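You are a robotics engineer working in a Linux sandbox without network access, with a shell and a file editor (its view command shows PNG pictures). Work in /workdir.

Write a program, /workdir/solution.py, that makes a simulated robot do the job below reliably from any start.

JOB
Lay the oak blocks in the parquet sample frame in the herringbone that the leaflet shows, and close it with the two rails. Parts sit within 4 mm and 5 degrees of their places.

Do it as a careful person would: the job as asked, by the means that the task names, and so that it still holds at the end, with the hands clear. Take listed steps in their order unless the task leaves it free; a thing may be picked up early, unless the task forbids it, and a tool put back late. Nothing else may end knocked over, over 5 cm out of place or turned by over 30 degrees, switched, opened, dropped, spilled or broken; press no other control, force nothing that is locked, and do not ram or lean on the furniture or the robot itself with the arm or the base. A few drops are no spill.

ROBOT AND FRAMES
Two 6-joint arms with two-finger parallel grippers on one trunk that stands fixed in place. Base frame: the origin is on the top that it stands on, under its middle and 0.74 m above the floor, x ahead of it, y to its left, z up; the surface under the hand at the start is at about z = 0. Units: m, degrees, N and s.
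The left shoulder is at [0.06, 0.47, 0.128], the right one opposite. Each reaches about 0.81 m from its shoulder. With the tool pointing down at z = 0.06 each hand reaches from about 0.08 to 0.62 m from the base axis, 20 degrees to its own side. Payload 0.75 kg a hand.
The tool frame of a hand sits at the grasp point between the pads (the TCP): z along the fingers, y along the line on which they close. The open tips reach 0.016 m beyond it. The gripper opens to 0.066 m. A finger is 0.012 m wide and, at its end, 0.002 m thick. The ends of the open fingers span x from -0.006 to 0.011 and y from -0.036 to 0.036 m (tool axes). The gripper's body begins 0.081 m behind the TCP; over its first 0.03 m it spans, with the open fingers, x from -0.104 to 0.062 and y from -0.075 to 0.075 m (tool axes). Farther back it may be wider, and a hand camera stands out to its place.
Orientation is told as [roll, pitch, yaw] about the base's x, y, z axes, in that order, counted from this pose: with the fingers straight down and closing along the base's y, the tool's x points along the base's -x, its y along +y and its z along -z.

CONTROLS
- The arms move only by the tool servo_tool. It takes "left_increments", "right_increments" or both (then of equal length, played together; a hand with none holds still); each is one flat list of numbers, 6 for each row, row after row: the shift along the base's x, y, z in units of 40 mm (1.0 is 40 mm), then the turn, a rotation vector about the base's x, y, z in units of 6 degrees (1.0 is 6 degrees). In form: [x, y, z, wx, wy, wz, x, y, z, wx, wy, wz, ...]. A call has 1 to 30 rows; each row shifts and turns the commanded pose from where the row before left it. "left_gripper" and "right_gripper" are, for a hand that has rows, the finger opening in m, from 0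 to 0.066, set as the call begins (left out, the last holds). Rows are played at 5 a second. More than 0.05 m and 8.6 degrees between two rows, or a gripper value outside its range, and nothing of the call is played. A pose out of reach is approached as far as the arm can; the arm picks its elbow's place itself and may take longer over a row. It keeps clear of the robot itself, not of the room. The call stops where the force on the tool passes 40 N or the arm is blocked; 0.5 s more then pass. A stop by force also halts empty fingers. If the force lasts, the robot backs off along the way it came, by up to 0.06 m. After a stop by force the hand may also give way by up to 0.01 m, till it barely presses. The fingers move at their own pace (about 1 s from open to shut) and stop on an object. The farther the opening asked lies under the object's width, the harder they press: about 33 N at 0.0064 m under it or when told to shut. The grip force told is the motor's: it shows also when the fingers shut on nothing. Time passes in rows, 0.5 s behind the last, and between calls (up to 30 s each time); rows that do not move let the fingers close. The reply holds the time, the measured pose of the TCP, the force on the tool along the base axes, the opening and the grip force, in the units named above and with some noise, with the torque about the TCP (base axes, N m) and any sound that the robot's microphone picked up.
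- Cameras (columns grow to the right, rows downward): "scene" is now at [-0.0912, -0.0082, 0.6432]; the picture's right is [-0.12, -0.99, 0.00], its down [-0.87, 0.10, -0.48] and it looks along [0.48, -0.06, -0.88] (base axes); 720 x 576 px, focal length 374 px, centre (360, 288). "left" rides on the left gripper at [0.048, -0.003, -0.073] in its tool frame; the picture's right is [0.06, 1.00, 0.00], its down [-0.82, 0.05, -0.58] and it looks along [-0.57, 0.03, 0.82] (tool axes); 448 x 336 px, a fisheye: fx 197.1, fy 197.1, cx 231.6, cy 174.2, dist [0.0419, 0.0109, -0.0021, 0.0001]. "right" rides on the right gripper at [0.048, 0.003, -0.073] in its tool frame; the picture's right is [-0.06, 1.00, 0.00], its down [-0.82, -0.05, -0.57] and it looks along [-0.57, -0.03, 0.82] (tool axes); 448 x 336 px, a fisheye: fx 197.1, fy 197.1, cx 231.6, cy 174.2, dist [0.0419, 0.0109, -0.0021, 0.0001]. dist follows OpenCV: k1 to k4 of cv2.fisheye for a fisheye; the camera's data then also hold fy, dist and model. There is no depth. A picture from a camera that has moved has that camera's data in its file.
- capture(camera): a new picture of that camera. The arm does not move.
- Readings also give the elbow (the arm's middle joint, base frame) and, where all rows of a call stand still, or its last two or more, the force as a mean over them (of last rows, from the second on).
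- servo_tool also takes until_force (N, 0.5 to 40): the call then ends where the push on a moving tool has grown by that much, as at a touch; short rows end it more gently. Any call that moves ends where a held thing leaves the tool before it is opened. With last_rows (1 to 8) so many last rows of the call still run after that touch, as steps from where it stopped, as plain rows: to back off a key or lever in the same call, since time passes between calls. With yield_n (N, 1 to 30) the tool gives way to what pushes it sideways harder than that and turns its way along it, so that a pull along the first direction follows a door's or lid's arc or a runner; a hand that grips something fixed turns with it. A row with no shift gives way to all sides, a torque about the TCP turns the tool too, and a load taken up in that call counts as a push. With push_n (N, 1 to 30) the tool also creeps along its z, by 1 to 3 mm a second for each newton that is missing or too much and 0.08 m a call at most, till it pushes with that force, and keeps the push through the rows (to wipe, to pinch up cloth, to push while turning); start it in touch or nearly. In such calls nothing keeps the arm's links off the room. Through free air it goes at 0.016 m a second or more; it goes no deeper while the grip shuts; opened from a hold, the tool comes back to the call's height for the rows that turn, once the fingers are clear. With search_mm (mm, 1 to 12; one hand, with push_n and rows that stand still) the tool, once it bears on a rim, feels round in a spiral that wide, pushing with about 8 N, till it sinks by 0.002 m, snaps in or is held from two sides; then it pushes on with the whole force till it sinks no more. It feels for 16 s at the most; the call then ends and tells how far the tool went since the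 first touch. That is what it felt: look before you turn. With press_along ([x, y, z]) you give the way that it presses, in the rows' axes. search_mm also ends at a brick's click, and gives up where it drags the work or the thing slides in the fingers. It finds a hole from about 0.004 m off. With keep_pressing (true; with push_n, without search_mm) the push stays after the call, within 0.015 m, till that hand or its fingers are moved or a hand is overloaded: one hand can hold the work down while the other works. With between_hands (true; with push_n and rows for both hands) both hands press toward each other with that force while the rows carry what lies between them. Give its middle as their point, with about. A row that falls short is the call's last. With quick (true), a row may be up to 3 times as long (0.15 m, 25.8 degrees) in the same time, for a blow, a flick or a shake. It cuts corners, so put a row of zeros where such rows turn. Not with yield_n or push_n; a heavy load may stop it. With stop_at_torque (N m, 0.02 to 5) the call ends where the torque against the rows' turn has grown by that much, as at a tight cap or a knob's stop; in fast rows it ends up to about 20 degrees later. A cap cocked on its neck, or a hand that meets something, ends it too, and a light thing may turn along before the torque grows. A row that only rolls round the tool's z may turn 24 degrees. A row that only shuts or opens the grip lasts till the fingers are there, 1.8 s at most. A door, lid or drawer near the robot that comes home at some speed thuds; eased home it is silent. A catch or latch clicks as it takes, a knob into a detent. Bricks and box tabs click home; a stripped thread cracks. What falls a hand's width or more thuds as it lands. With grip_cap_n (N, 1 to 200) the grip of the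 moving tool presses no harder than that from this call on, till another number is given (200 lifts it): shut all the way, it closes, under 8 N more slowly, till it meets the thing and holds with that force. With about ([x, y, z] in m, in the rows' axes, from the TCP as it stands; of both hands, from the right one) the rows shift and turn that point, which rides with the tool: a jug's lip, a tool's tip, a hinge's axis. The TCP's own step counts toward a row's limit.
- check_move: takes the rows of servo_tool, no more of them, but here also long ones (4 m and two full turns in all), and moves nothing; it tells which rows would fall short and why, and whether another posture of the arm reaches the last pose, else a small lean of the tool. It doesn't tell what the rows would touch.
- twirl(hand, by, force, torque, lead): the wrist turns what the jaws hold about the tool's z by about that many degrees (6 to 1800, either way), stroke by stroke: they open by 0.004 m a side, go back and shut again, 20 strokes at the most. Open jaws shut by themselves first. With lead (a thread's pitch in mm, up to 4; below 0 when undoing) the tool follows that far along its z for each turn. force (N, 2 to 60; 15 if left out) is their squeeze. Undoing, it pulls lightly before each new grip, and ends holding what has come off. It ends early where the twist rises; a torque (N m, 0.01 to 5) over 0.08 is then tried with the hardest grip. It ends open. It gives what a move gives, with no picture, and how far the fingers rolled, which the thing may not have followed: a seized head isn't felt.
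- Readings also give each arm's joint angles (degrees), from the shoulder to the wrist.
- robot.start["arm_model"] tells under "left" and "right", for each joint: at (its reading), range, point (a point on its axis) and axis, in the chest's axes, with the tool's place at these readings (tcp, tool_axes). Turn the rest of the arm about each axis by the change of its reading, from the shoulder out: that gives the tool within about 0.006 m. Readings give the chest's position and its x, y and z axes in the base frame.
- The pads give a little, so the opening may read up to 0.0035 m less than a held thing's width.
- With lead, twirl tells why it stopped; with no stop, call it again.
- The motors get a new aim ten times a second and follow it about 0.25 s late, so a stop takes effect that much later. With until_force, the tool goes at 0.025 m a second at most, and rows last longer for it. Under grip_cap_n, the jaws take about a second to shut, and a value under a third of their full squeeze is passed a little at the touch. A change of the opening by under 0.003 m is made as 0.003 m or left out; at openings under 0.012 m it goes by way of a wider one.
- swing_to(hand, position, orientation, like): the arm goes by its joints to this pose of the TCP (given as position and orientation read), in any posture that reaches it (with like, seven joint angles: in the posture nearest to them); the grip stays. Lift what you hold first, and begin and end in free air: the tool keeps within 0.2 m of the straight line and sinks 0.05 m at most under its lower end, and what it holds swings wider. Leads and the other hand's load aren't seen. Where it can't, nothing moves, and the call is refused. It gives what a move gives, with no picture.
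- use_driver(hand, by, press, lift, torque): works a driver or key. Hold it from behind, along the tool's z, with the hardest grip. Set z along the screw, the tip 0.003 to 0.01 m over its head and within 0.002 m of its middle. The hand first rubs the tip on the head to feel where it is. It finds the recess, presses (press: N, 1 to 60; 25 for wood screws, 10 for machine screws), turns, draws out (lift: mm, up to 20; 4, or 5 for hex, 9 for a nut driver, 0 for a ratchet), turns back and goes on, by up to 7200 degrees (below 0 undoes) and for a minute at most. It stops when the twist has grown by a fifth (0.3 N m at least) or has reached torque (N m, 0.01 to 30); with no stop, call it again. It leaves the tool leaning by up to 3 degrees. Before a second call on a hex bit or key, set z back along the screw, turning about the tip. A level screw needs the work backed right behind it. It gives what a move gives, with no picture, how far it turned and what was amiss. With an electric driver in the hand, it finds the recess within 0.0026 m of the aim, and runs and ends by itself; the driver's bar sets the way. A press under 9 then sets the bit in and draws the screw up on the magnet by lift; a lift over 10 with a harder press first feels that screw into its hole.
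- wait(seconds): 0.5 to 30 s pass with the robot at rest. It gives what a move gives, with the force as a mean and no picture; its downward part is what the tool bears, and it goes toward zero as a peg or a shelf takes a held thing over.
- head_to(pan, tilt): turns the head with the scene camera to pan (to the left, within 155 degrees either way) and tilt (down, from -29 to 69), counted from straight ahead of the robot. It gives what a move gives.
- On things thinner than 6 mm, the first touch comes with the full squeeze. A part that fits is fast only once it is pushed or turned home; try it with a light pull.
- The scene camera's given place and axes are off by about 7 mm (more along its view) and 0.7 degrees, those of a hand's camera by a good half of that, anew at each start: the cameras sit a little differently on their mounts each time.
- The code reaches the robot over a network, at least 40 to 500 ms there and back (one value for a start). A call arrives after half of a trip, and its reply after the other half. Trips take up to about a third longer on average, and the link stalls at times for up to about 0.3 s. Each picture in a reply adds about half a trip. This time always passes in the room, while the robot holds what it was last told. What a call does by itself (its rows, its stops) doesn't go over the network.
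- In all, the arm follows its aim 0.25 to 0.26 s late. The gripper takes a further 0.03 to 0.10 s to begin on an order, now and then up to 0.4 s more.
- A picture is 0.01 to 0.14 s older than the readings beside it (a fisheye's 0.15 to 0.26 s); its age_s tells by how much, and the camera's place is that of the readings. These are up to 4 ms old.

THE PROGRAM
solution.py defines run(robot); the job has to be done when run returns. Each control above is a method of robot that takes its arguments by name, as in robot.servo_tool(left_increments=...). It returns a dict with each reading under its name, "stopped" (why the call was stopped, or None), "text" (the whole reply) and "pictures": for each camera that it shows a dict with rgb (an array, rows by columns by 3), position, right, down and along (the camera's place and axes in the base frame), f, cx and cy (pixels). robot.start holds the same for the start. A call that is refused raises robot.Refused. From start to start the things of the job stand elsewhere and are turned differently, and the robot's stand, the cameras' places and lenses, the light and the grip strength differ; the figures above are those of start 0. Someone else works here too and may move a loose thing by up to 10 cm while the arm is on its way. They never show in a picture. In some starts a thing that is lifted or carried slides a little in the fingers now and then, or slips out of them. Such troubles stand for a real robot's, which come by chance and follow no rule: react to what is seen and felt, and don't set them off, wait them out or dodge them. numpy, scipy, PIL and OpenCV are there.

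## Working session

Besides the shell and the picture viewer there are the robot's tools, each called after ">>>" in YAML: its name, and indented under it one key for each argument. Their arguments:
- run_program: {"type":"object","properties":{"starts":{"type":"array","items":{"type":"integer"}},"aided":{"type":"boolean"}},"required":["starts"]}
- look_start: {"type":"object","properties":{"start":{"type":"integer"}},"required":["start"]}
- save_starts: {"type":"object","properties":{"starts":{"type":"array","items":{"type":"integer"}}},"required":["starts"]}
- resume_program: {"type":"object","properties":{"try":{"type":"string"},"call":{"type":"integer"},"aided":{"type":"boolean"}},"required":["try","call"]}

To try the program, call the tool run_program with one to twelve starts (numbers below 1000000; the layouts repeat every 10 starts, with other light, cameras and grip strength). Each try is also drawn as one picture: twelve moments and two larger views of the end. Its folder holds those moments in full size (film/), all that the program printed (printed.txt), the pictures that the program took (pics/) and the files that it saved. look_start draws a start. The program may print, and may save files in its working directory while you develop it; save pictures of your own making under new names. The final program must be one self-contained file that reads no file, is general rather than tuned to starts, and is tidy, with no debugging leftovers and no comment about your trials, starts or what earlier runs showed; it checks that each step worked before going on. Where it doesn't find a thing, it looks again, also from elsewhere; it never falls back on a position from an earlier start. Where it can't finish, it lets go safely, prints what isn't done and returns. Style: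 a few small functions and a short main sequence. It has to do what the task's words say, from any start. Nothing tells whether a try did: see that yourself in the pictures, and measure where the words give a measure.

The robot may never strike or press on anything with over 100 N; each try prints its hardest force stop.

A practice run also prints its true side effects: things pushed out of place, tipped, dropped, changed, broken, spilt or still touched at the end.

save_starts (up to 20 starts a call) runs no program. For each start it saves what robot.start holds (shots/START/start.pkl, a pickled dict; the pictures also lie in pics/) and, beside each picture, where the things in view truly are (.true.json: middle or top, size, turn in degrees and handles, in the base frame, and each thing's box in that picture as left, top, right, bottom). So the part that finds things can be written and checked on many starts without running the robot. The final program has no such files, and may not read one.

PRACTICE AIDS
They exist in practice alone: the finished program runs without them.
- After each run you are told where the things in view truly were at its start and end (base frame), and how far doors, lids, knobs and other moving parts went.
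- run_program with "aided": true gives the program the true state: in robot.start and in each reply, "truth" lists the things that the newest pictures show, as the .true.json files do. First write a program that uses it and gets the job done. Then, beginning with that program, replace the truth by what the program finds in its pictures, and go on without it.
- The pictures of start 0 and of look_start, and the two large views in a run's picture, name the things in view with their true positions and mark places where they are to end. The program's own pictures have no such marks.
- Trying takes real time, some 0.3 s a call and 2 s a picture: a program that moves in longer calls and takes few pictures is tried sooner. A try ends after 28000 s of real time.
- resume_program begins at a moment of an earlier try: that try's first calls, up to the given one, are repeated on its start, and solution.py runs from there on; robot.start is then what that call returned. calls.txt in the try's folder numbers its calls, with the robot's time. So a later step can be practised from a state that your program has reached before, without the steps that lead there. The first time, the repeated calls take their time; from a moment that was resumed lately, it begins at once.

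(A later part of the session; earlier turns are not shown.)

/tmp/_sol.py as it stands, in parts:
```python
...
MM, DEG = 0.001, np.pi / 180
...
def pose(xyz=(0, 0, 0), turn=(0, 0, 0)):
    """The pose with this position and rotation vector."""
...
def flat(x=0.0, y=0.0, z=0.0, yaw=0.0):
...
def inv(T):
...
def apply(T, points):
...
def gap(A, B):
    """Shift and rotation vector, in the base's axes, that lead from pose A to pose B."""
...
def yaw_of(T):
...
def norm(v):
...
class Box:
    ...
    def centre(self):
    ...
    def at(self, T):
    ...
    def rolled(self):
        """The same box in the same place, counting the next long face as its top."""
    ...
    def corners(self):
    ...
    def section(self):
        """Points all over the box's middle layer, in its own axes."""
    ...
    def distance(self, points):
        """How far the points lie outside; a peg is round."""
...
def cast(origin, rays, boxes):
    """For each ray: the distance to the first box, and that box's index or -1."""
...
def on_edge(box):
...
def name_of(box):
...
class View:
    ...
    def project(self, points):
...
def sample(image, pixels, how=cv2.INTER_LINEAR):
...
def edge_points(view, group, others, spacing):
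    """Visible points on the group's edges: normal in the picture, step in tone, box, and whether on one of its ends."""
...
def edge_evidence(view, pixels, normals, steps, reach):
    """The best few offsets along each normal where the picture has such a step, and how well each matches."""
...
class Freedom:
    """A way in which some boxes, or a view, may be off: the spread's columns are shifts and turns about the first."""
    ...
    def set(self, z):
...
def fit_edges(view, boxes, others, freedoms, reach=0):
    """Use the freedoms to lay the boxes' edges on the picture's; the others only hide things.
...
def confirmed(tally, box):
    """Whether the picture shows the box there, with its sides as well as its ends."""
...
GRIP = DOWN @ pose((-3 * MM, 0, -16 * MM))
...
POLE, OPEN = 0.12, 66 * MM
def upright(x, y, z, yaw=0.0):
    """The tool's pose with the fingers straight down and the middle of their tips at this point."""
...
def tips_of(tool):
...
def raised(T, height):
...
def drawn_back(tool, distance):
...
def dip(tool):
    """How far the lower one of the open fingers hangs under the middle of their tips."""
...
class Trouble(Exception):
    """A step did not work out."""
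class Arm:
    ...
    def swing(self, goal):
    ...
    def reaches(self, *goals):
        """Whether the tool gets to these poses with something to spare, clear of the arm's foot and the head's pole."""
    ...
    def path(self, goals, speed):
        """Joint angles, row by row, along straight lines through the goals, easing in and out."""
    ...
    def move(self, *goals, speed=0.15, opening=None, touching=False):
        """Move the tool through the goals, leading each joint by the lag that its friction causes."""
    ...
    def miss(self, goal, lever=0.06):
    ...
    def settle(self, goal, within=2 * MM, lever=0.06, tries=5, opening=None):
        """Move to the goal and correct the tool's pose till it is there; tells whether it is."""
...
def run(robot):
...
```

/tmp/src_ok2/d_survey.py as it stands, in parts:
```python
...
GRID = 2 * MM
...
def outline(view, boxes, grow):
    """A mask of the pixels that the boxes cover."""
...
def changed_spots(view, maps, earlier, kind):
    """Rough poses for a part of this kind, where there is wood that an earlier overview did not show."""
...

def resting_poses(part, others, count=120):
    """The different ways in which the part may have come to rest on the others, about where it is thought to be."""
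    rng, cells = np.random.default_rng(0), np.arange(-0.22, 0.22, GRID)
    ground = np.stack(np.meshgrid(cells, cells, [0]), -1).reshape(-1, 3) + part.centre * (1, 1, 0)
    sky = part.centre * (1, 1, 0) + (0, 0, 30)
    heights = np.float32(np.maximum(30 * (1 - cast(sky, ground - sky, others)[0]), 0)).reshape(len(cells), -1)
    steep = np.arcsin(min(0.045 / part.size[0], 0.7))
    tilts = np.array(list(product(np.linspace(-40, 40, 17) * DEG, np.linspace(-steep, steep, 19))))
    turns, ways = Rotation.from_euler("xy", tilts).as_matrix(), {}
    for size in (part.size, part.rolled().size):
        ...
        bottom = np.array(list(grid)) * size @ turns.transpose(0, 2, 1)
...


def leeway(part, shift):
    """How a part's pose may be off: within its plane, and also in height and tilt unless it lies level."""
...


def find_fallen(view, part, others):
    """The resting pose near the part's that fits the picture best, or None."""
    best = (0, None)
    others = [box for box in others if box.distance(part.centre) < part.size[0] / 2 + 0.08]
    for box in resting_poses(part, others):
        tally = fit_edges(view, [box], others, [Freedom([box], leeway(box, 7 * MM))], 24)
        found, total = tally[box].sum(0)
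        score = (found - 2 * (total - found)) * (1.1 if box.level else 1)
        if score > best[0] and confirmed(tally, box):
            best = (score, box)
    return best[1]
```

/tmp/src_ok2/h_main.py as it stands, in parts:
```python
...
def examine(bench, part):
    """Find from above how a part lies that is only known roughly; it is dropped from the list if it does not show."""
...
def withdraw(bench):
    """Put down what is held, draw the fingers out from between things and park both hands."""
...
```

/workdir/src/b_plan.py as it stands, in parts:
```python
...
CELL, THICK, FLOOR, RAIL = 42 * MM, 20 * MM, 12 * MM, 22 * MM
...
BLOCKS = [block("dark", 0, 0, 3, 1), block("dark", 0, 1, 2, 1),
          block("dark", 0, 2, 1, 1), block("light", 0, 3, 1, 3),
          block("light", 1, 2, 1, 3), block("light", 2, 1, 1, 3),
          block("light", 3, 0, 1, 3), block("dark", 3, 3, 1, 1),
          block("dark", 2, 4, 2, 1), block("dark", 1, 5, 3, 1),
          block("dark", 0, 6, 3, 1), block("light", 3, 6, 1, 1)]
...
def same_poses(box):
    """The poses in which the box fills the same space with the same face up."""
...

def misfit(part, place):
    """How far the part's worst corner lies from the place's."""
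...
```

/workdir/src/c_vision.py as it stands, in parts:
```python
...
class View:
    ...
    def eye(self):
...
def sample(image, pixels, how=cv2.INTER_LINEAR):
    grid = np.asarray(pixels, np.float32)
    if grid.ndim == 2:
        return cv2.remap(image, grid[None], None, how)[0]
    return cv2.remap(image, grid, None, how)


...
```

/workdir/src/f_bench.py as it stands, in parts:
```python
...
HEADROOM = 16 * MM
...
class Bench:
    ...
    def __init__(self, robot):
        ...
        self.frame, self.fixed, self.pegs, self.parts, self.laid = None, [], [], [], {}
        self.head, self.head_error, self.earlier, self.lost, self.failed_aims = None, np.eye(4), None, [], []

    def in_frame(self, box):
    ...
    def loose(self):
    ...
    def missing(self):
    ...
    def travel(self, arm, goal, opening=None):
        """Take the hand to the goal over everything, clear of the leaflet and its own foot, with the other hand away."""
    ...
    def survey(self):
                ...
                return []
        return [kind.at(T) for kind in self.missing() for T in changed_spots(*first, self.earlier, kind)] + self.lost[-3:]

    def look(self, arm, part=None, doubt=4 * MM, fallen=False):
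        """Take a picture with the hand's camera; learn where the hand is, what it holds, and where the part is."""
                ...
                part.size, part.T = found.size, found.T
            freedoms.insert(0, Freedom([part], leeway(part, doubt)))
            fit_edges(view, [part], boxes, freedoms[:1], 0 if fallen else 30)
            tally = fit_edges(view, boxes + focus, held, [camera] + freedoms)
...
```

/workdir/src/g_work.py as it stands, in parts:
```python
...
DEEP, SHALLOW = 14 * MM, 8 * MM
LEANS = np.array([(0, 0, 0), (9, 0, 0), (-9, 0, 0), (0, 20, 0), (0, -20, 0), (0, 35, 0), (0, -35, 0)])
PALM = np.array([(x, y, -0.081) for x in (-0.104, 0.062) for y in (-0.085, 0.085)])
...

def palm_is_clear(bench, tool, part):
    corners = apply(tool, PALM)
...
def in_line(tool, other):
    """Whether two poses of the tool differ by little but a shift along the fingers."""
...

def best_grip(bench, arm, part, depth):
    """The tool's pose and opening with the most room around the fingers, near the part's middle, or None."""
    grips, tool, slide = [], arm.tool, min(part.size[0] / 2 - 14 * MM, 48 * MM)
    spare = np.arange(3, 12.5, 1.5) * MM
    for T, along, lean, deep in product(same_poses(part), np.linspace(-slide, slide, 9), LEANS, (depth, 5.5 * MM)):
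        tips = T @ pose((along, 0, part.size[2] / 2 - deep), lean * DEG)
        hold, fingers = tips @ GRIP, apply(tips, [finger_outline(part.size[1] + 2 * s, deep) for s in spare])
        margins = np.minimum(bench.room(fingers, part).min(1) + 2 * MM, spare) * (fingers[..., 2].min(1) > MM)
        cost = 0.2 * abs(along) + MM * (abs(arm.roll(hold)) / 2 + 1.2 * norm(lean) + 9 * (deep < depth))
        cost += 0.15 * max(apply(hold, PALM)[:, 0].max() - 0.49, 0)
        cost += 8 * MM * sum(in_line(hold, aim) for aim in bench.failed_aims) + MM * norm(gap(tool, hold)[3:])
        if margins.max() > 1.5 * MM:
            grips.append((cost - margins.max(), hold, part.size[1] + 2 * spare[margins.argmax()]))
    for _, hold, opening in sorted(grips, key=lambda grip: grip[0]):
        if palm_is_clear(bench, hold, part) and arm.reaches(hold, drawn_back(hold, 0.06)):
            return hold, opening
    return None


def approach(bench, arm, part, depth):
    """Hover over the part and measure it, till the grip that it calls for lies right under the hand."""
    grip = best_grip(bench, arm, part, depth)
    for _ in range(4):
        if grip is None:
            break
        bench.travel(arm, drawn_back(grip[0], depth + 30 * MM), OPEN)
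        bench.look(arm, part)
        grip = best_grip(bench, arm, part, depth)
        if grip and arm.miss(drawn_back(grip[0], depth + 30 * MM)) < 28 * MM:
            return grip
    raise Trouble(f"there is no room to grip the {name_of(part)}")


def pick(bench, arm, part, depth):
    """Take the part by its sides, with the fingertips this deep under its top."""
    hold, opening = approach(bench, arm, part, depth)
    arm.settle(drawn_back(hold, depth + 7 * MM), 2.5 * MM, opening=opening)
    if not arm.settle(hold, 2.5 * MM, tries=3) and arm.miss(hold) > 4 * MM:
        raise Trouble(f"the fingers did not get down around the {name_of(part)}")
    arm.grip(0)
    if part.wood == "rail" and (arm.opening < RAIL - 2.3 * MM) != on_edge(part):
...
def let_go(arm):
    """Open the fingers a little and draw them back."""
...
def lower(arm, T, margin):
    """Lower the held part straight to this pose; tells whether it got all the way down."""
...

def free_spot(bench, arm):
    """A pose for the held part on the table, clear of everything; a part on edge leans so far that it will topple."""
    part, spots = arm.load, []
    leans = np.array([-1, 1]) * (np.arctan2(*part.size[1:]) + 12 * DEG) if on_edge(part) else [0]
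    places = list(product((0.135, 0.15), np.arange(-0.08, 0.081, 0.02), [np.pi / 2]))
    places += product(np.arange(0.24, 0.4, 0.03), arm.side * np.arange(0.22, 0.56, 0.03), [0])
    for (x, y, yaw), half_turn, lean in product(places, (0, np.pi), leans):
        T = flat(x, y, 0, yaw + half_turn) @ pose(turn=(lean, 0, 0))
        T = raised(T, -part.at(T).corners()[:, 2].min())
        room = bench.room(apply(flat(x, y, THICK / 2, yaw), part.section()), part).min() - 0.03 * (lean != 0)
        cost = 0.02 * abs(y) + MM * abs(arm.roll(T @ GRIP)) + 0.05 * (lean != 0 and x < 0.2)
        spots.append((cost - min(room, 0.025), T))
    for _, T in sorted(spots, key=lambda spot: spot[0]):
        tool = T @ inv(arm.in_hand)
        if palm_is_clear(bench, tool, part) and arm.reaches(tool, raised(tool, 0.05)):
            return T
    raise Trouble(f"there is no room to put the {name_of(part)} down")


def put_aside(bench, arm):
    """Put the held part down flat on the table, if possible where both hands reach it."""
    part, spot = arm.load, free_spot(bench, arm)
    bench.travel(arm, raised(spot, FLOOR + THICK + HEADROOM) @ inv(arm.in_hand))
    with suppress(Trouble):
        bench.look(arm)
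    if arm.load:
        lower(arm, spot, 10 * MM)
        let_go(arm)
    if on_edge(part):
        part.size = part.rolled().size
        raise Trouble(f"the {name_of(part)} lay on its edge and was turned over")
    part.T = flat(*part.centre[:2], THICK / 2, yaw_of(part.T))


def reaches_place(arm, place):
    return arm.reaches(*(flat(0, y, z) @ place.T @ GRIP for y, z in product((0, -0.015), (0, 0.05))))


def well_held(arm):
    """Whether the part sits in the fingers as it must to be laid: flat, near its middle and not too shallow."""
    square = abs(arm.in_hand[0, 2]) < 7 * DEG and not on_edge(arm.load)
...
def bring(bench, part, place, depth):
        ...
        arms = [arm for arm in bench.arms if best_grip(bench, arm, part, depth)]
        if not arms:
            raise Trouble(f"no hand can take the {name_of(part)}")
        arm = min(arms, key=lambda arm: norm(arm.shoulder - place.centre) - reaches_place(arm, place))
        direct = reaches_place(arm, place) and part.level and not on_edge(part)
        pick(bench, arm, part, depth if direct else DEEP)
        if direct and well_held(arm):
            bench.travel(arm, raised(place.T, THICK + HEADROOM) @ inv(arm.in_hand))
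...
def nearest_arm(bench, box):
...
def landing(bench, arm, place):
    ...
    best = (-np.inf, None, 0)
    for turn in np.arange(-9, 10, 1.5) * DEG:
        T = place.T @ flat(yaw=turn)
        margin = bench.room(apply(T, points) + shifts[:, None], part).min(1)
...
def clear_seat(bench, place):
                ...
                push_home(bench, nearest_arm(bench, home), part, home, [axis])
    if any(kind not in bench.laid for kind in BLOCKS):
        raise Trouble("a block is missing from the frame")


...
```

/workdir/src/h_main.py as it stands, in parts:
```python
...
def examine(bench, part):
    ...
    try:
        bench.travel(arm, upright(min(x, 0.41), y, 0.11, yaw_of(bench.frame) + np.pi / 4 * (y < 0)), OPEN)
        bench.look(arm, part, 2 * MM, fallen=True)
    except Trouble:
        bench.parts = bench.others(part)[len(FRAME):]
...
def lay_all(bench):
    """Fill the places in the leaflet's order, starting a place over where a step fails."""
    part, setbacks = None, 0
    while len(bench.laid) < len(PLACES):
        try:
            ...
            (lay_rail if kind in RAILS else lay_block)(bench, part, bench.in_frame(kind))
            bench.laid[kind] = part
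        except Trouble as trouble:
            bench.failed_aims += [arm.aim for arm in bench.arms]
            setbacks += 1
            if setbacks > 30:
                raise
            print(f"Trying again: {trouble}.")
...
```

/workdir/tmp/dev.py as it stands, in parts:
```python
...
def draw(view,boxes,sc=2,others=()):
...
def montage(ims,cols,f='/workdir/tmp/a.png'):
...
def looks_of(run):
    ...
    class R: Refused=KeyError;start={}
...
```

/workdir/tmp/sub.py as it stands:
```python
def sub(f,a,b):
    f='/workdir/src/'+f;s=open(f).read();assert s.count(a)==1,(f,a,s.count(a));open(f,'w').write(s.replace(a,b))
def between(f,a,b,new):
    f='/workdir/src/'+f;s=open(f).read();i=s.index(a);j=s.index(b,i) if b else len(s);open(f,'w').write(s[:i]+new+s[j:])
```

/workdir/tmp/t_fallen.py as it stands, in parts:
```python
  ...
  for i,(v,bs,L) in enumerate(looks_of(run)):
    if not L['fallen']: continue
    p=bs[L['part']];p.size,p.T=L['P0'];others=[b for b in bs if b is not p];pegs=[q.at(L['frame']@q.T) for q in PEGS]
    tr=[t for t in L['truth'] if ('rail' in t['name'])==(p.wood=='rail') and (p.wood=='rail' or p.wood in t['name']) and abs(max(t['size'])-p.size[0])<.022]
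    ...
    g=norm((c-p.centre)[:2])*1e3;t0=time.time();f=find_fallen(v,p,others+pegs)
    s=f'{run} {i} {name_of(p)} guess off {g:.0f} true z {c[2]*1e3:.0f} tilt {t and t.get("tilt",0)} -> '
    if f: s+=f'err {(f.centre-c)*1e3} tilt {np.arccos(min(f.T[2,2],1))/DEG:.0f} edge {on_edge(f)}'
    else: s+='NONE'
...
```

View /workdir/tmp/a.png

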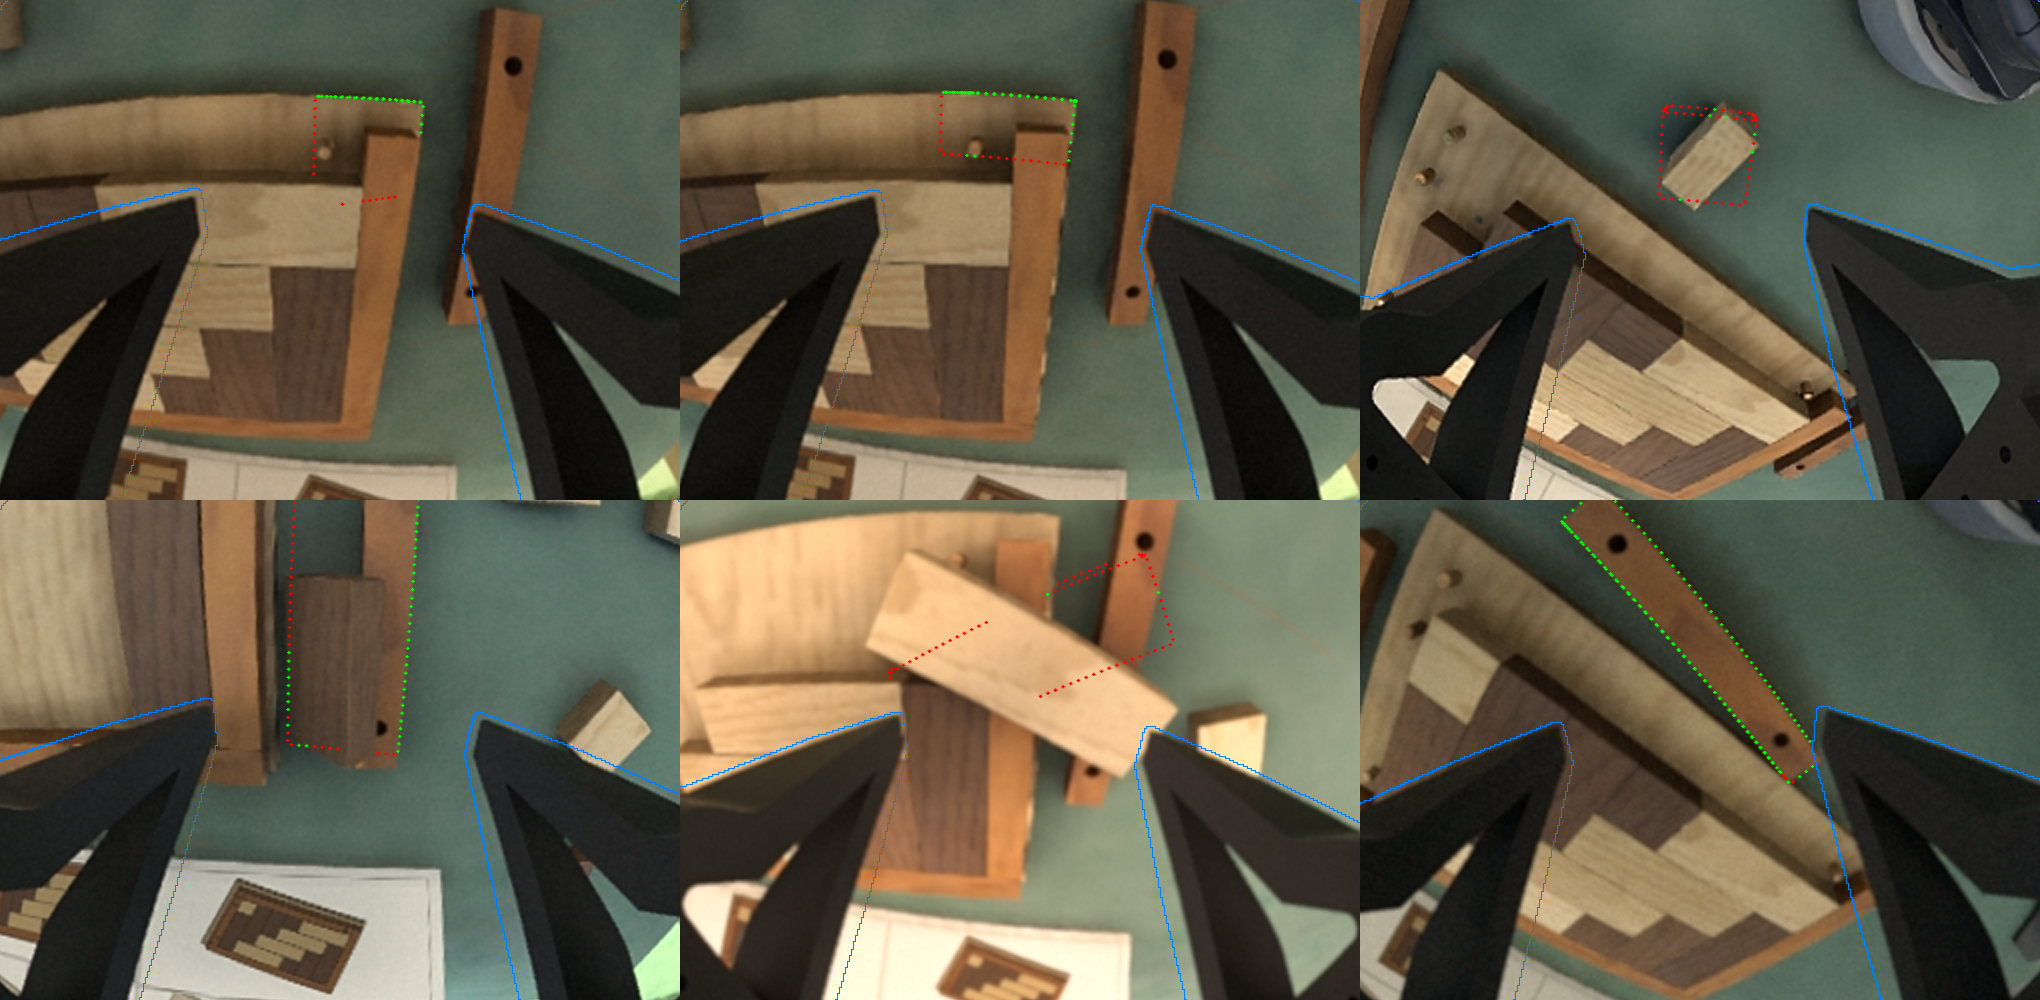

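```bash
cd /workdir; cat > /tmp/p3.py <<'E'
import sys;sys.path.insert(0,'/workdir/tmp')
from sub import *
between('d_survey.py','def resting_poses','def leeway','''def resting_poses(part, others, count=400):
    """The different ways in which the part may have come to rest on the others, the nearest to its pose first."""
    rng, cells = np.random.default_rng(0), np.arange(-0.22, 0.22, GRID)
    ground = np.stack(np.meshgrid(cells, cells, [0]), -1).reshape(-1, 3) + part.centre * (1, 1, 0)
    sky = part.centre * (1, 1, 0) + (0, 0, 30)
    heights = np.float32(np.maximum(30 * (1 - cast(sky, ground - sky, others)[0]), 0)).reshape(len(cells), -1)
    steep = np.arcsin(min(0.045 / part.size[0], 0.7))
    tilts = np.array(list(product(np.linspace(-40, 40, 17) * DEG, np.linspace(-steep, steep, 19))))
    turns, tried = Rotation.from_euler("xy", tilts).as_matrix(), set()
    grid = np.array(list(product(np.linspace(-0.5, 0.5, max(int(part.size[0] / 0.012), 5)), np.linspace(-0.5, 0.5, 5))))
    for k in range(count):
        size = part.rolled().size if k % 2 else part.size
        shift, yaw = rng.normal(0, 12 * MM * np.sqrt(k / count), 2), rng.uniform(-2, 2) * k / count
        T = flat(*shift, 0, yaw_of(part.T) + yaw)
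        bottom = np.c_[grid, np.full(len(grid), -0.5)] * size @ turns.transpose(0, 2, 1)
        under = sample(heights, (apply(T, bottom)[..., :2] - cells[0]) / GRID, cv2.INTER_NEAREST)
        middle = (under - bottom[..., 2]).max(1)
        best = (middle + 2 * MM * norm(tilts)).argmin()
        T[:3, :3], T[:3, 3] = T[:3, :3] @ turns[best], np.r_[part.centre[:2] + shift, middle[best]]
        key = tuple(np.rint(np.r_[middle[best] / 0.009, T[:2, 2] / 0.25, k % 2, yaw * max(size[0], 0.07) / 0.03]))
        if key not in tried:
            tried.add(key)
            yield Box(part.wood, size, T)


''')
between('d_survey.py','def find_fallen','','''def find_fallen(view, part, others):
    """The resting pose near the part's that fits most edges which the others do not explain, or None."""
    others = [box for box in others if box.distance(part.centre) < part.size[0] / 2 + 0.08]
    explained, best = explained_edges(view, others), (10, None)
    for box in resting_poses(part, others):
        tally = fit_edges(view, [box], others, [Freedom([box], leeway(box, 7 * MM))], 24)
        found, total = tally[box].sum(0)
        score = found - 2 * (total - found) - (explained & outline(view, [box], 1)).sum()
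        if score > best[0] and confirmed(tally, box):
            best = (score, box)
            if box.level and score > 0.7 * total:
                break
    return best[1]
''')
sub('d_survey.py','def find_fallen','''def explained_edges(view, boxes):
    """A mask with the points at which the picture shows the boxes' edges."""
    mask = np.zeros(view.clear.shape, bool)
    points, normals, steps, _, _ = edge_points(view, boxes, [], 4) if boxes else [[]] * 5
    if len(points):
        pixels = view.project(points)
        shown = (edge_evidence(view, pixels, normals, steps, 1.5)[1] > 0.12).any(1)
        mask[tuple(np.rint(pixels[shown, ::-1]).astype(int).T)] = True
    return mask


def find_fallen''')
E
python /tmp/p3.py
python - <<'E'
s=open('/workdir/tmp/t_fallen.py').read()
s=s.replace("    if not L['fallen']: continue\n","    if not L['fallen'] or run=='030_start151' and i>118: continue\n").replace("{run} {i} {name_of(p)} guess off {g:.0f} true z","{run[9:]} {i} {name_of(p)[:9]} off {g:.0f} z").replace("err {(f.centre-c)*1e3} tilt","err {norm(f.centre-c)*1e3:.1f} tilt").replace(" edge {on_edge(f)}'","{\" edge\"*int(on_edge(f))}'")
open('/workdir/tmp/t_fallen.py','w').write(s)
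E
(timeout 560 python tmp/t_fallen.py 030_start18 030_start151 030_start133 030_start146 > /tmp/f1.txt 2>&1 &  timeout 560 python tmp/t_fallen.py 030_start122 030_start169 > /tmp/f2.txt 2>&1; wait); cat /tmp/f1.txt /tmp/f2.txt
```

```text
18 77 square li off 0 z 10 tilt 0 -> err 0.3 tilt 0 0.0s
18 83 square li off 10 z 18 tilt 26 -> err 2.3 tilt 7 4.2s
18 105 short rai off 1 z 10 tilt 0 -> err 0.2 tilt 0 0.1s
151 23 square da off 23 z 33 tilt 90 -> err 0.3 tilt 0 edge 1.3s
151 27 square da off 2 z 10 tilt 0 -> err 2.7 tilt 0 0.0s
151 30 square da off 11 z 26 tilt 39 -> err 1.0 tilt 40 4.9s
151 87 square li off 530 z 20 tilt 20 -> NONE 0.8s
151 88 square li off 6 z 20 tilt 20 -> err 1.0 tilt 15 5.8s
151 91 square li off 1 z 10 tilt 0 -> err 0.8 tilt 0 0.0s
151 98 square li off 2 z 21 tilt 90 -> err 0.7 tilt 0 edge 0.5s
151 99 square li off 29 z 21 tilt 90 -> NONE 1.3s
151 100 square li off 2 z 21 tilt 90 -> err 0.6 tilt 0 edge 0.5s
151 101 square li off 675 z 21 tilt 90 -> NONE 0.8s
151 102 square li off 584 z 21 tilt 90 -> NONE 0.8s
151 103 square li off 29 z 21 tilt 90 -> NONE 0.8s
151 104 square li off 186 z 21 tilt 90 -> NONE 7.9s
151 106 square li off 589 z 21 tilt 90 -> NONE 0.7s
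151 107 square li off 189 z 21 tilt 90 -> NONE 8.2s
151 109 square li off 2 z 21 tilt 90 -> err 0.7 tilt 0 edge 0.4s
151 110 square li off 346 z 21 tilt 90 -> NONE 0.9s
151 111 square li off 589 z 21 tilt 90 -> NONE 0.7s
151 112 square li off 29 z 21 tilt 90 -> NONE 0.8s
151 113 square li off 203 z 21 tilt 90 -> NONE 9.0s
151 115 square li off 358 z 21 tilt 90 -> NONE 1.3s
151 116 square li off 720 z 21 tilt 90 -> NONE 1.0s
151 117 square li off 197 z 21 tilt 90 -> NONE 8.8s
133 46 long ligh off 40 z 22 tilt 0 -> NONE 10.9s
133 47 long ligh off 33 z 22 tilt 0 -> NONE 4.0s
133 48 long ligh off 34 z 22 tilt 0 -> NONE 2.2s
133 49 long ligh off 6 z 22 tilt 0 -> err 0.7 tilt 0 0.1s
133 83 square li off 1 z 10 tilt 0 -> err 0.8 tilt 0 1.0s
133 90 square li off 1 z 10 tilt 0 -> err 0.4 tilt 0 0.1s
133 114 long rail off 0 z 11 tilt 90 -> err 0.6 tilt 0 edge 0.4s
146 22 square da off 2 z 10 tilt 0 -> err 2.2 tilt 0 0.1s
146 45 long ligh off 37 z 42 tilt 0 -> err 0.6 tilt 1 13.0s
146 46 long ligh off 25 z 42 tilt 0 -> err 1.5 tilt 8 15.8s
146 47 long ligh off 3 z 42 tilt 0 -> err 0.7 tilt 1 9.4s
146 48 long ligh off 5 z 42 tilt 0 -> err 0.7 tilt 0 8.1s
122 17 short dar off 18 z 22 tilt 136 -> err 0.5 tilt 45 8.6s
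122 18 short dar off 10 z 22 tilt 136 -> err 0.9 tilt 45 9.5s
122 20 short dar off 18 z 22 tilt 136 -> err 0.6 tilt 45 9.5s
122 21 short dar off 452 z 22 tilt 136 -> NONE 0.9s
122 22 short dar off 10 z 22 tilt 136 -> err 1.6 tilt 44 8.6s
122 24 short dar off 18 z 22 tilt 136 -> err 0.6 tilt 45 8.4s
122 25 short dar off 13 z 22 tilt 136 -> err 0.9 tilt 45 10.4s
122 26 long dark off 81 z 22 tilt 0 -> NONE 18.8s
122 27 long dark off 94 z 22 tilt 0 -> NONE 19.2s
122 28 long dark off 73 z 22 tilt 0 -> NONE 19.0s
122 29 long dark off 1 z 22 tilt 0 -> NONE 12.2s
122 32 short dar off 1 z 22 tilt 136 -> err 0.8 tilt 45 8.4s
122 35 short dar off 37 z 22 tilt 136 -> err 5.0 tilt 29 4.2s
122 38 short dar off 296 z 22 tilt 136 -> NONE 0.8s
122 39 short dar off 40 z 22 tilt 136 -> NONE 4.7s
122 41 short dar off 2 z 22 tilt 136 -> err 0.6 tilt 45 7.0s
122 43 short dar off 1 z 22 tilt 136 -> err 0.8 tilt 45 6.0s
122 44 long dark off 0 z 22 tilt 0 -> err 0.9 tilt 2 5.5s
122 48 long dark off 1 z 22 tilt 0 -> NONE 5.5s
122 49 short dar off 1 z 22 tilt 136 -> err 0.9 tilt 44 5.5s
122 54 short dar off 1 z 22 tilt 136 -> err 1.3 tilt 45 5.0s
122 57 short dar off 580 z 0 tilt None -> err 577.9 tilt 0 0.0s
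122 70 long ligh off 1 z 10 tilt 0 -> err 0.8 tilt 0 0.1s
122 73 long ligh off 1 z 10 tilt 0 -> err 0.4 tilt 0 0.1s
169 22 square da off 24 z 42 tilt 0 -> err 0.7 tilt 0 2.6s
169 40 long ligh off 12 z 22 tilt 51 -> err 1.6 tilt 52 6.4s
169 43 long ligh off 12 z 22 tilt 51 -> err 0.9 tilt 39 edge 6.6s
169 46 long ligh off 12 z 22 tilt 51 -> err 1.0 tilt 51 6.7s
169 48 long ligh off 12 z 22 tilt 51 -> err 1.7 tilt 52 6.6s
169 52 long ligh off 671 z 0 tilt None -> err 671.0 tilt 0 0.1s
169 83 long dark off 3 z 10 tilt 0 -> err 2.4 tilt 0 0.1s
169 96 square li off 511 z 0 tilt None -> err 512.0 tilt 0 0.0s
169 99 square li off 139 z 0 tilt None -> err 139.0 tilt 0 0.8s
```

```bash
cd /workdir; python - <<'E'
import sys;sys.path.insert(0,'/workdir/tmp')
from sub import *
sub('d_survey.py',"        score = found - 2 * (total - found) - (explained & outline(view, [box], 1)).sum()\n",
"""        hidden = (explained & outline(view, [Box(box.wood, box.size - 4 * MM, box.T)], 0)).sum()
        score = found - 2 * (total - found) - 2 * hidden
""")
sub('d_survey.py','"""The resting pose near the part\'s that fits most edges which the others do not explain, or None."""','"""The resting pose near the part\'s that fits the picture best and hides no edges that it shows, or None."""')
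E
(timeout 560 python tmp/t_fallen.py 030_start18 030_start151 030_start133 030_start146 > /tmp/g1.txt 2>&1 &  timeout 560 python tmp/t_fallen.py 030_start122 030_start169 > /tmp/g2.txt 2>&1; wait); diff <(cat /tmp/f1.txt /tmp/f2.txt | sed 's/ [0-9.]*s$//') <(cat /tmp/g1.txt /tmp/g2.txt| sed 's/ [0-9.]*s$//')
```

```text
6c6
< 151 30 square da off 11 z 26 tilt 39 -> err 1.0 tilt 40
---
> 151 30 square da off 11 z 26 tilt 39 -> err 0.6 tilt 41
49c49
< 122 29 long dark off 1 z 22 tilt 0 -> NONE
---
> 122 29 long dark off 1 z 22 tilt 0 -> err 1.0 tilt 3
56,57c56,57
< 122 44 long dark off 0 z 22 tilt 0 -> err 0.9 tilt 2
< 122 48 long dark off 1 z 22 tilt 0 -> NONE
---
> 122 44 long dark off 0 z 22 tilt 0 -> err 0.8 tilt 0
> 122 48 long dark off 1 z 22 tilt 0 -> err 1.4 tilt 1
```

```bash
cd /workdir; cat > /tmp/p4.py <<'E'
import sys;sys.path.insert(0,'/workdir/tmp')
from sub import *
sub('b_plan.py','def misfit','''def aspects(box):
    """The same box in all its poses that count an upward face as the top."""
    ways = [box.at(T) for T in same_poses(box)]
    ways += [way.rolled().at(T) for way in ways for T in same_poses(way.rolled())]
    return [way for way in ways if way.T[2, 2] > 0.55]


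def misfit''')
sub('d_survey.py','def explained_edges','''def levelled(part, others):
    """The part's pose; exactly level where it lies all but level on the table or at the height of another box's top."""
    floors = [0] + [box.corners()[:, 2].max() for box in others if box.level]
    poses = [flat(*part.centre[:2], floor + part.size[2] / 2, yaw_of(part.T)) for floor in floors]
    best = min(poses, key=lambda T: misfit(part, part.at(T)))
    return best if misfit(part, part.at(best)) < 4 * MM else part.T


def explained_edges''')
sub('f_bench.py','''            freedoms.insert(0, Freedom([part], leeway(part, doubt)))
''','''            part.T = levelled(part, boxes)
            freedoms.insert(0, Freedom([part], leeway(part, doubt)))
''')
sub('f_bench.py','''        return [kind.at(T) for kind in self.missing() for T in changed_spots(*first, self.earlier, kind)] + self.lost[-3:]
''','''        spots = [kind.at(T) for kind in self.missing() for T in changed_spots(*first, self.earlier, kind)]
        spots.sort(key=lambda spot: min([1] + [norm(spot.centre - part.centre) for part in self.lost]))
        return spots[:1] + self.lost[-3:] + [spot for spot in spots[1:] if abs(spot.centre[1]) < 0.66]
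''')
between('g_work.py','PALM =','def palm_is_clear','''PALM = np.array(list(product(np.linspace(-0.104, 0.062, 8), (-0.085, 0.085), [-0.081])))


def finger_outline(opening, depth):
    """Points on the outer faces of both fingers, as thick as they are this far up, in the axes of the tips."""
    y = opening / 2 + 2 * MM + 0.3 * depth
    return np.array([(x, side * y, 0) for x in (-8 * MM, 0, 8 * MM) for side in (1, -1)])


def finger_hull(opening, depth):
    """The outline at the tips, and more of them up the fingers, which grow wider."""
    return np.vstack([finger_outline(opening, max(up, depth)) * (1 + up / 0.032, 1, 1) + (0, 0, up)
                      for up in (0, 0.02, 0.04, 0.06)])


''')
between('g_work.py','def best_grip','    if not arm.settle(hold, 2.5','''def best_grip(bench, arm, part, depth):
    """The tool's pose, opening and aspect of the part that leave the fingers most room near its middle, or None."""
    grips, tool, slide = [], arm.tool, min(part.size[0] / 2 - 14 * MM, 48 * MM)
    spare = np.arange(3, 12.5, 1.5) * MM
    for box, along, lean, deep in product(aspects(part), np.linspace(-slide, slide, 9), LEANS, (depth, 5.5 * MM)):
        tips = box.T @ pose((along, 0, box.size[2] / 2 - deep), lean * DEG)
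        hold, fingers = tips @ GRIP, apply(tips, [finger_hull(box.size[1] + 2 * s, deep) for s in spare])
        margins = np.minimum(bench.room(fingers, part).min(1) + 2 * MM, spare) * (fingers[..., 2].min(1) > MM)
        cost = 0.2 * abs(along) + MM * (abs(arm.roll(hold)) / 2 + 1.2 * norm(lean) + 9 * (deep < depth))
        cost += 0.15 * (dip(hold) + max(apply(hold, PALM)[:, 0].max() - 0.49, 0))
        cost += 8 * MM * sum(in_line(hold, aim) for aim in bench.failed_aims) + MM * norm(gap(tool, hold)[3:])
        if margins.max() > 1.5 * MM:
            grips.append((cost - margins.max(), hold, box.size[1] + 2 * spare[margins.argmax()], box))
    for _, hold, opening, box in sorted(grips, key=lambda grip: grip[0]):
        if palm_is_clear(bench, hold, part) and arm.reaches(hold, hover(hold, depth), drawn_back(hold, 0.06)):
            return hold, opening, box
    return None


def hover(hold, depth):
    return raised(drawn_back(hold, depth + 30 * MM), dip(hold))


def approach(bench, arm, part, depth):
    """Hover over the part and measure it, till the grip that it calls for lies right under the hand."""
    grip = best_grip(bench, arm, part, depth)
    for _ in range(4):
        if grip is None:
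            break
        bench.travel(arm, hover(grip[0], depth), OPEN)
        bench.look(arm, part)
        grip = best_grip(bench, arm, part, depth)
        if grip and arm.miss(hover(grip[0], depth)) < 28 * MM:
            return grip
    raise Trouble(f"there is no room to grip the {name_of(part)}")


def pick(bench, arm, part, depth):
    """Take the part by its sides, with the fingertips this deep under its top."""
    hold, opening, aspect = approach(bench, arm, part, depth)
    part.size, part.T = aspect.size, aspect.T
    arm.grip(opening)
    arm.settle(drawn_back(hold, depth + 7 * MM), 2.5 * MM)
''')
between('g_work.py','def free_spot','def reaches_place','''def free_spot(bench, arm):
    """A pose for the held part on the table, clear of everything; a part on edge leans so far that it will topple."""
    part, spots = arm.load, []
    topple = (np.arctan2(*part.size[1:]) + 8 * DEG) * on_edge(part)
    between = [flat(x, y, 0, np.pi / 2) for x, y in product((0.135, 0.15), np.arange(-0.08, 0.081, 0.02))]
    aside = [flat(x, y) for x, y in product(np.arange(0.24, 0.4, 0.03), arm.side * np.arange(0.22, 0.56, 0.03))]
    for k, spot in enumerate(between + aside):
        room = bench.room(apply(raised(spot, THICK / 2), part.section()), part).min()
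        for yaw, pitch, roll in product((0, np.pi), np.arange(-2, 3) * 20 * DEG, {0, topple, -topple}):
            T = spot @ flat(yaw=yaw) @ pose(turn=(0, pitch, 0)) @ pose(turn=(roll, 0, 0))
            cost = 0.02 * abs(T[1, 3]) + MM * abs(arm.roll(T @ GRIP)) - min(room - 0.025 * bool(roll), 0.025)
            cost += 0.1 * abs(pitch) + 0.3 * (topple - abs(roll)) + 0.05 * (bool(roll) and k < len(between))
            spots += [(cost, raised(T, -part.at(T).corners()[:, 2].min()))] * int(room > 3 * MM)
    for _, T in sorted(spots, key=lambda spot: spot[0]):
        tool = T @ inv(arm.in_hand)
        if palm_is_clear(bench, tool, part) and arm.reaches(tool, raised(tool, 0.05)):
            return T
    raise Trouble(f"there is no room to put the {name_of(part)} down")


def put_aside(bench, arm):
    """Put the held part down on the table, if possible where both hands reach it."""
    part, spot = arm.load, free_spot(bench, arm)
    bench.travel(arm, raised(spot, FLOOR + THICK + HEADROOM) @ inv(arm.in_hand))
    with suppress(Trouble):
        bench.look(arm)
    if arm.load:
        lower(arm, spot, 10 * MM)
        let_go(arm)
    if on_edge(part) or not part.at(spot).level:
        raise Trouble(f"the {name_of(part)} was left to tip over onto its face")
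    part.T = flat(*part.centre[:2], THICK / 2, yaw_of(part.T))


def drag(bench, part):
    """Free a part that cannot be gripped: press the shut fingertips on its top and draw it to where there is room."""
    arm, body = nearest_arm(bench, part), apply(part.T, part.section())

    def gain(way):
        room = sum(bench.room(body + share * way, part).min() for share in (0.3, 0.6, 1))
        return room - 0.1 * norm(part.centre + way - (0.3, 0.3 * arm.side, 0))

    ways = sorted((0.035 * flat(yaw=k * np.pi / 8)[:3, 0] for k in range(16)), key=gain, reverse=True)
    for along, way in product((0, 0.35, -0.35), ways[:5]):
        start = raised(upright(*apply(part.T, part.size * (along, 0, 0.5)), arm.swing(part.T)), -7 * MM)
        end = pose(way) @ start
        if arm.reaches(start, end):
            bench.travel(arm, raised(start, 0.04), 0)
            arm.move(start, end, speed=0.03, touching=True)
            arm.move(raised(end, 0.04), speed=0.06)
            return


''')
between('g_work.py','        if not arms:\n','        arm = min(arms','''        if not arms or sum(part.distance(tips_of(aim)) < 0.04 for aim in bench.failed_aims) > 3:
            bench.failed_aims = []
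            drag(bench, part)
            raise Trouble(f"the {name_of(part)} could not be gripped where it lay")
''')
sub('g_work.py','pick(bench, arm, part, depth if direct else DEEP)\n        if direct and well_held(arm):','pick(bench, arm, part, depth)\n        if reaches_place(arm, place) and part.level and well_held(arm):') if 0 else None
sub('g_work.py','''        direct = reaches_place(arm, place) and part.level and not on_edge(part)
        pick(bench, arm, part, depth if direct else DEEP)
''','''        direct = reaches_place(arm, place) and part.level
        pick(bench, arm, part, depth)
''')
sub('g_work.py','''    for turn in np.arange(-9, 10, 1.5) * DEG:
''','''    for turn in sorted(np.arange(-9, 10, 1.5) * DEG, key=abs):
        if best[2] > 4.5 * MM:
            break
''')
sub('g_work.py','''    if any(kind not in bench.laid for kind in BLOCKS):
        raise Trouble("a block is missing from the frame")
''','''    if bench.missing():
        raise Trouble("a part is no longer where it was")
''')
sub('h_main.py','''    try:
        bench.travel(arm, upright(min(x, 0.41), y, 0.11, yaw_of(bench.frame) + np.pi / 4 * (y < 0)), OPEN)
''','''    yaw = yaw_of(bench.frame) + DEG * (45 * (y < 0) + (0, 35, -35)[bench.setbacks % 3])
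    try:
        bench.travel(arm, upright(min(x, 0.41), y, 0.11, yaw), OPEN)
''')
sub('h_main.py','    part, setbacks = None, 0\n','    part = None\n')
sub('h_main.py','''            bench.laid[kind] = part
        except Trouble as trouble:
            bench.failed_aims += [arm.aim for arm in bench.arms]
            setbacks += 1
            if setbacks > 30:
''','''            bench.laid[kind], bench.failed_aims = part, []
        except Trouble as trouble:
            bench.failed_aims += [arm.aim for arm in bench.arms]
            bench.setbacks += 1
            if bench.setbacks > 30:
''')
sub('f_bench.py','''        self.head, self.head_error, self.earlier, self.lost, self.failed_aims = None, np.eye(4), None, [], []
''','''        self.head, self.head_error, self.earlier = None, np.eye(4), None
        self.lost, self.failed_aims, self.setbacks = [], [], 0
''')
sub('c_vision.py','''    grid = np.asarray(pixels, np.float32)
''','''    grid = np.asarray(pixels, np.float32)
    if not grid.size:
        return np.zeros(grid.shape[:-1] + image.shape[2:])
''')
E
python /tmp/p4.py
cat > tmp/x_drag.py <<'E'

def resumed(bench):
    withdraw(bench)
    for part in [p for p in bench.loose() if p.wood!='rail' and p.centre[1]>0][:4]+[p for p in bench.loose() if p.wood=='rail'][:1]:
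        examine(bench,part);c=part.centre.copy();drag(bench,part)
        a=nearest_arm(bench,part);print('DRAG',name_of(part),c*1e3,'tips',tips_of(a.tool)*1e3,[(t['centre'],t['yaw']) for t in bench.robot.truth if norm(t['centre']-c)<.05])
        part.T=flat(*tips_of(a.tool)[:2],.01,yaw_of(part.T));examine(bench,part);print('MOVED by',(part.centre-c)*1e3)
E
./build.sh dev 030_start18/cp42.pkl tmp/x_drag.py
```

```text
1631 solution.py
```

>>> resume_program:
  try: "030_start18"
  call: 42
  aided: true

```text
start 18: the program ran to its end; ended at 181 s after 48 calls; force stops 1, the hardest at 49 N; side effects: none; picture: runs/031_start18/film.png
truly, at the start (base frame, m): long light oak block middle [0.258, 0.305, 0.01], turned 4.0 degrees; long light oak block middle [0.273, -0.263, 0.01], turned 0.0 degrees; long light oak block middle [0.281, 0.382, 0.01], turned 2.0 degrees; square light oak block middle [0.39, 0.347, 0.01], turned -8.0 degrees; square dark oak block middle [0.509, -0.34, 0.01], turned 12.0 degrees; long light oak block middle [0.128, -0.3, 0.01], turned -4.0 degrees; long dark oak block middle [0.266, 0.479, 0.01], turned -23.0 degrees; short dark oak block middle [0.427, 0.28, 0.01], turned 5.0 degrees; short dark oak block middle [0.333, -0.356, 0.01], turned -3.0 degrees; long dark oak block middle [0.242, -0.458, 0.01], turned -26.0 degrees; square dark oak block middle [0.401, 0.481, 0.01], turned 16.0 degrees; long dark oak block middle [0.438, -0.278, 0.01], turned -1.0 degrees; short frame rail middle [0.324, 0.22, 0.01], turned 6.0 degrees; long frame rail middle [0.392, -0.207, 0.01], turned -3.0 degrees
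truly, at the end (base frame, m): long light oak block middle [0.237, 0.29, 0.01], turned 4.0 degrees; long light oak block middle [0.273, -0.263, 0.01], turned 0.0 degrees; long light oak block middle [0.254, 0.38, 0.01], turned 2.0 degrees; square light oak block middle [0.391, 0.377, 0.01], turned -9.0 degrees; square dark oak block middle [0.509, -0.34, 0.01], turned 12.0 degrees; long light oak block middle [0.128, -0.3, 0.01], turned -4.0 degrees; long dark oak block middle [0.266, 0.48, 0.01], turned -23.0 degrees; short dark oak block middle [0.427, 0.28, 0.01], turned 5.0 degrees; short dark oak block middle [0.333, -0.356, 0.01], turned -3.0 degrees; long dark oak block middle [0.242, -0.458, 0.01], turned -26.0 degrees; square dark oak block middle [0.401, 0.481, 0.01], turned 16.0 degrees; long dark oak block middle [0.438, -0.278, 0.01], turned -1.0 degrees; short frame rail middle [0.324, 0.22, 0.01], turned 6.0 degrees; long frame rail middle [0.419, -0.207, 0.01], turned -2.0 degrees; parquet leaflet middle [0.616, 0.061, 0.133], turned -95.0 degrees
MOVED by [-27.3  -2.    0. ]
MOVED by [-22.3 -14.4   0. ]
MOVED by [ 1.5 30.7  0. ]
MOVED by [-12.5  33.2   0. ]
MOVED by [24.8  1.5  1.3]
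 5
```

```bash
cd /workdir; cut -c1-250 runs/031_start18/dev.txt; cat runs/031_start18/printed.txt | head
```

```text
4 look0 l  sup 0.96/546 corr [-2.   0.9 -0.7  0.1  0.1 -0. ] long light block 64/64+20/20 est-true [-0.5  2.   0.   0.1] 0.3s
DRAG long light block [267.9 379.3  10. ] tips [231.2 378.4  52.8] [([0.254, 0.38, 0.01], 2.0)]
10 look1 l  sup 0.97/545 corr [-0.   0.3  0.1 -0.  -0.1 -0.1] long light block 66/66+20/20 est-true [-0.8  1.8  0.  -0.1] 0.2s
MOVED by [-27.3  -2.    0. ]
13 look2 l  sup 0.97/586 corr [ 0.2 -0.   0.3 -0.1 -0.   0. ] long light block 64/64+20/20 est-true [0.4 0.9 0.  0.1] 0.3s
DRAG long light block [245.4 301.4  10. ] tips [214.2 289.1  53.2] [([0.237, 0.29, 0.01], 4.0)]
19 look3 l  sup 0.96/578 corr [ 0.2  0.1  0.2  0.   0.1 -0. ] long light block 64/64+20/20 est-true [-0.8  1.4  0.   0.2] 0.3s
MOVED by [-22.3 -14.4   0. ]
22 look4 l  sup 0.94/526 corr [-0.3 -0.4  1.1  0.1 -0.1 -0.1] square light block 20/20+31/41 est-true [ 0.1  2.   0.  -0.8] 1.2s
DRAG square light block [377.3 343.9  10. ] tips [379.1 378.3  53.5] [([0.391, 0.377, 0.01], -9.0)]
28 look5 l  sup 0.96/434 corr [-0.   0.3  0.1  0.1  0.  -0. ] square light block 20/20+32/41 est-true [0.4 2.7 0.  0. ] 1.0s
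MOVED by [ 1.5 30.7  0. ]
31 look6 l  sup 0.98/387 corr [-0.2  0.2 -0.3  0.  -0.   0. ] long dark block 66/66+21/21 est-true [-0.3  3.1  0.   0.1] 0.2s
   # 34 ['stops so far: 1, the hardest at 49 N', 'stopped in row 9 (left hand): the force on the tool passed its limit at 49 N (the readings are from after the stop); the commanded pose is now the measured one']
DRAG long dark block [253.6 477.6  10. ] tips [241.  510.7  49. ] [([0.266, 0.48, 0.01], -23.0)]
38 look7 l FAIL sup 0.68/302 corr [ 0.2  0.1  0.1 -0.  -0.  -0. ] long dark block 0/66+0/21 est-true [-13.   35.2   0.    0.1] 1.9s
MOVED by [-12.5  33.2   0. ]
41 look8 r  sup 0.87/563 corr [ 1.1 -0.6  1.  -0.2 -0.1 -0.1] long rail 135/144+1/1 est-true [-0.6 -0.2  0.   0.2] 0.3s
DRAG long rail [ 375.9 -212.4   10. ] tips [ 408.6 -226.    50.8] [([0.419, -0.207, 0.01], -2.0)]
48 look9 r  sup 0.94/480 corr [ 0.2 -0.4 -0.1 -0.   0.   0. ] long rail 163/168+7/8 TILT 16 est-true [-2.8  1.4  1.3 -0.6] 11.9s
MOVED by [24.8  1.5  1.3]
MOVED by [-27.3  -2.    0. ]
MOVED by [-22.3 -14.4   0. ]
MOVED by [ 1.5 30.7  0. ]
MOVED by [-12.5  33.2   0. ]
MOVED by [24.8  1.5  1.3]
 5
```

```bash
cd /workdir; cat > /tmp/t9.py <<'E'
import sys,time;sys.path.insert(0,'/workdir/tmp')
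from dev import *
v,bs,L=looks_of('031_start18')[9];p=bs[L['part']];p.size,p.T=L['P0'];others=[b for b in bs if b is not p]
others = [box for box in others if box.distance(p.centre) < p.size[0] / 2 + 0.08];ex=explained_edges(v,others);R=[]
for k,box in enumerate(resting_poses(p,others)):
    tl=fit_edges(v,[box],others,[Freedom([box],leeway(box,7*MM))],24);f,t=tl[box].sum(0);h=(ex&outline(v,[Box(box.wood,box.size-4*MM,box.T)],0)).sum()
    R.append((f-2*(t-f)-2*h,k,f,t,h,box))
R.sort(key=lambda r:-r[0])
for r in R[:6]+[r for r in R if r[5].level][:4]: print(r[:5],r[5].centre*1e3,round(np.arccos(min(r[5].T[2,2],1))/DEG),on_edge(r[5]))
montage([draw(v,[R[0][5]],2,others),draw(v,[[r for r in R if r[5].level][0][5]],2,others)],2)
E
python /tmp/t9.py
```

```text
(np.int64(149), 14, np.int64(155), np.int64(158), np.int64(0)) [ 399.99 -212.46   11.07] 6 False
(np.int64(149), 43, np.int64(157), np.int64(161), np.int64(0)) [ 401.46 -212.57   11.42] 6 False
(np.int64(148), 10, np.int64(166), np.int64(175), np.int64(0)) [ 401.99 -211.17   11.84] 16 False
(np.int64(148), 91, np.int64(162), np.int64(169), np.int64(0)) [ 417.   -213.45   17.68] 17 False
(np.int64(146), 19, np.int64(148), np.int64(149), np.int64(0)) [ 385.98 -214.49   24.11] 9 True
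(np.int64(146), 130, np.int64(158), np.int64(164), np.int64(0)) [ 404.13 -215.12   28.8 ] 17 True
(np.int64(81), 4, np.int64(135), np.int64(162), np.int64(0)) [ 405.51 -213.17   10.  ] 0 False
(np.int64(79), 2, np.int64(135), np.int64(163), np.int64(0)) [ 405.49 -213.17   10.  ] 0 False
(np.int64(79), 6, np.int64(135), np.int64(163), np.int64(0)) [ 405.39 -213.17   10.  ] 0 False
(np.int64(76), 0, np.int64(134), np.int64(163), np.int64(0)) [ 405.57 -213.18   10.  ] 0 False
```

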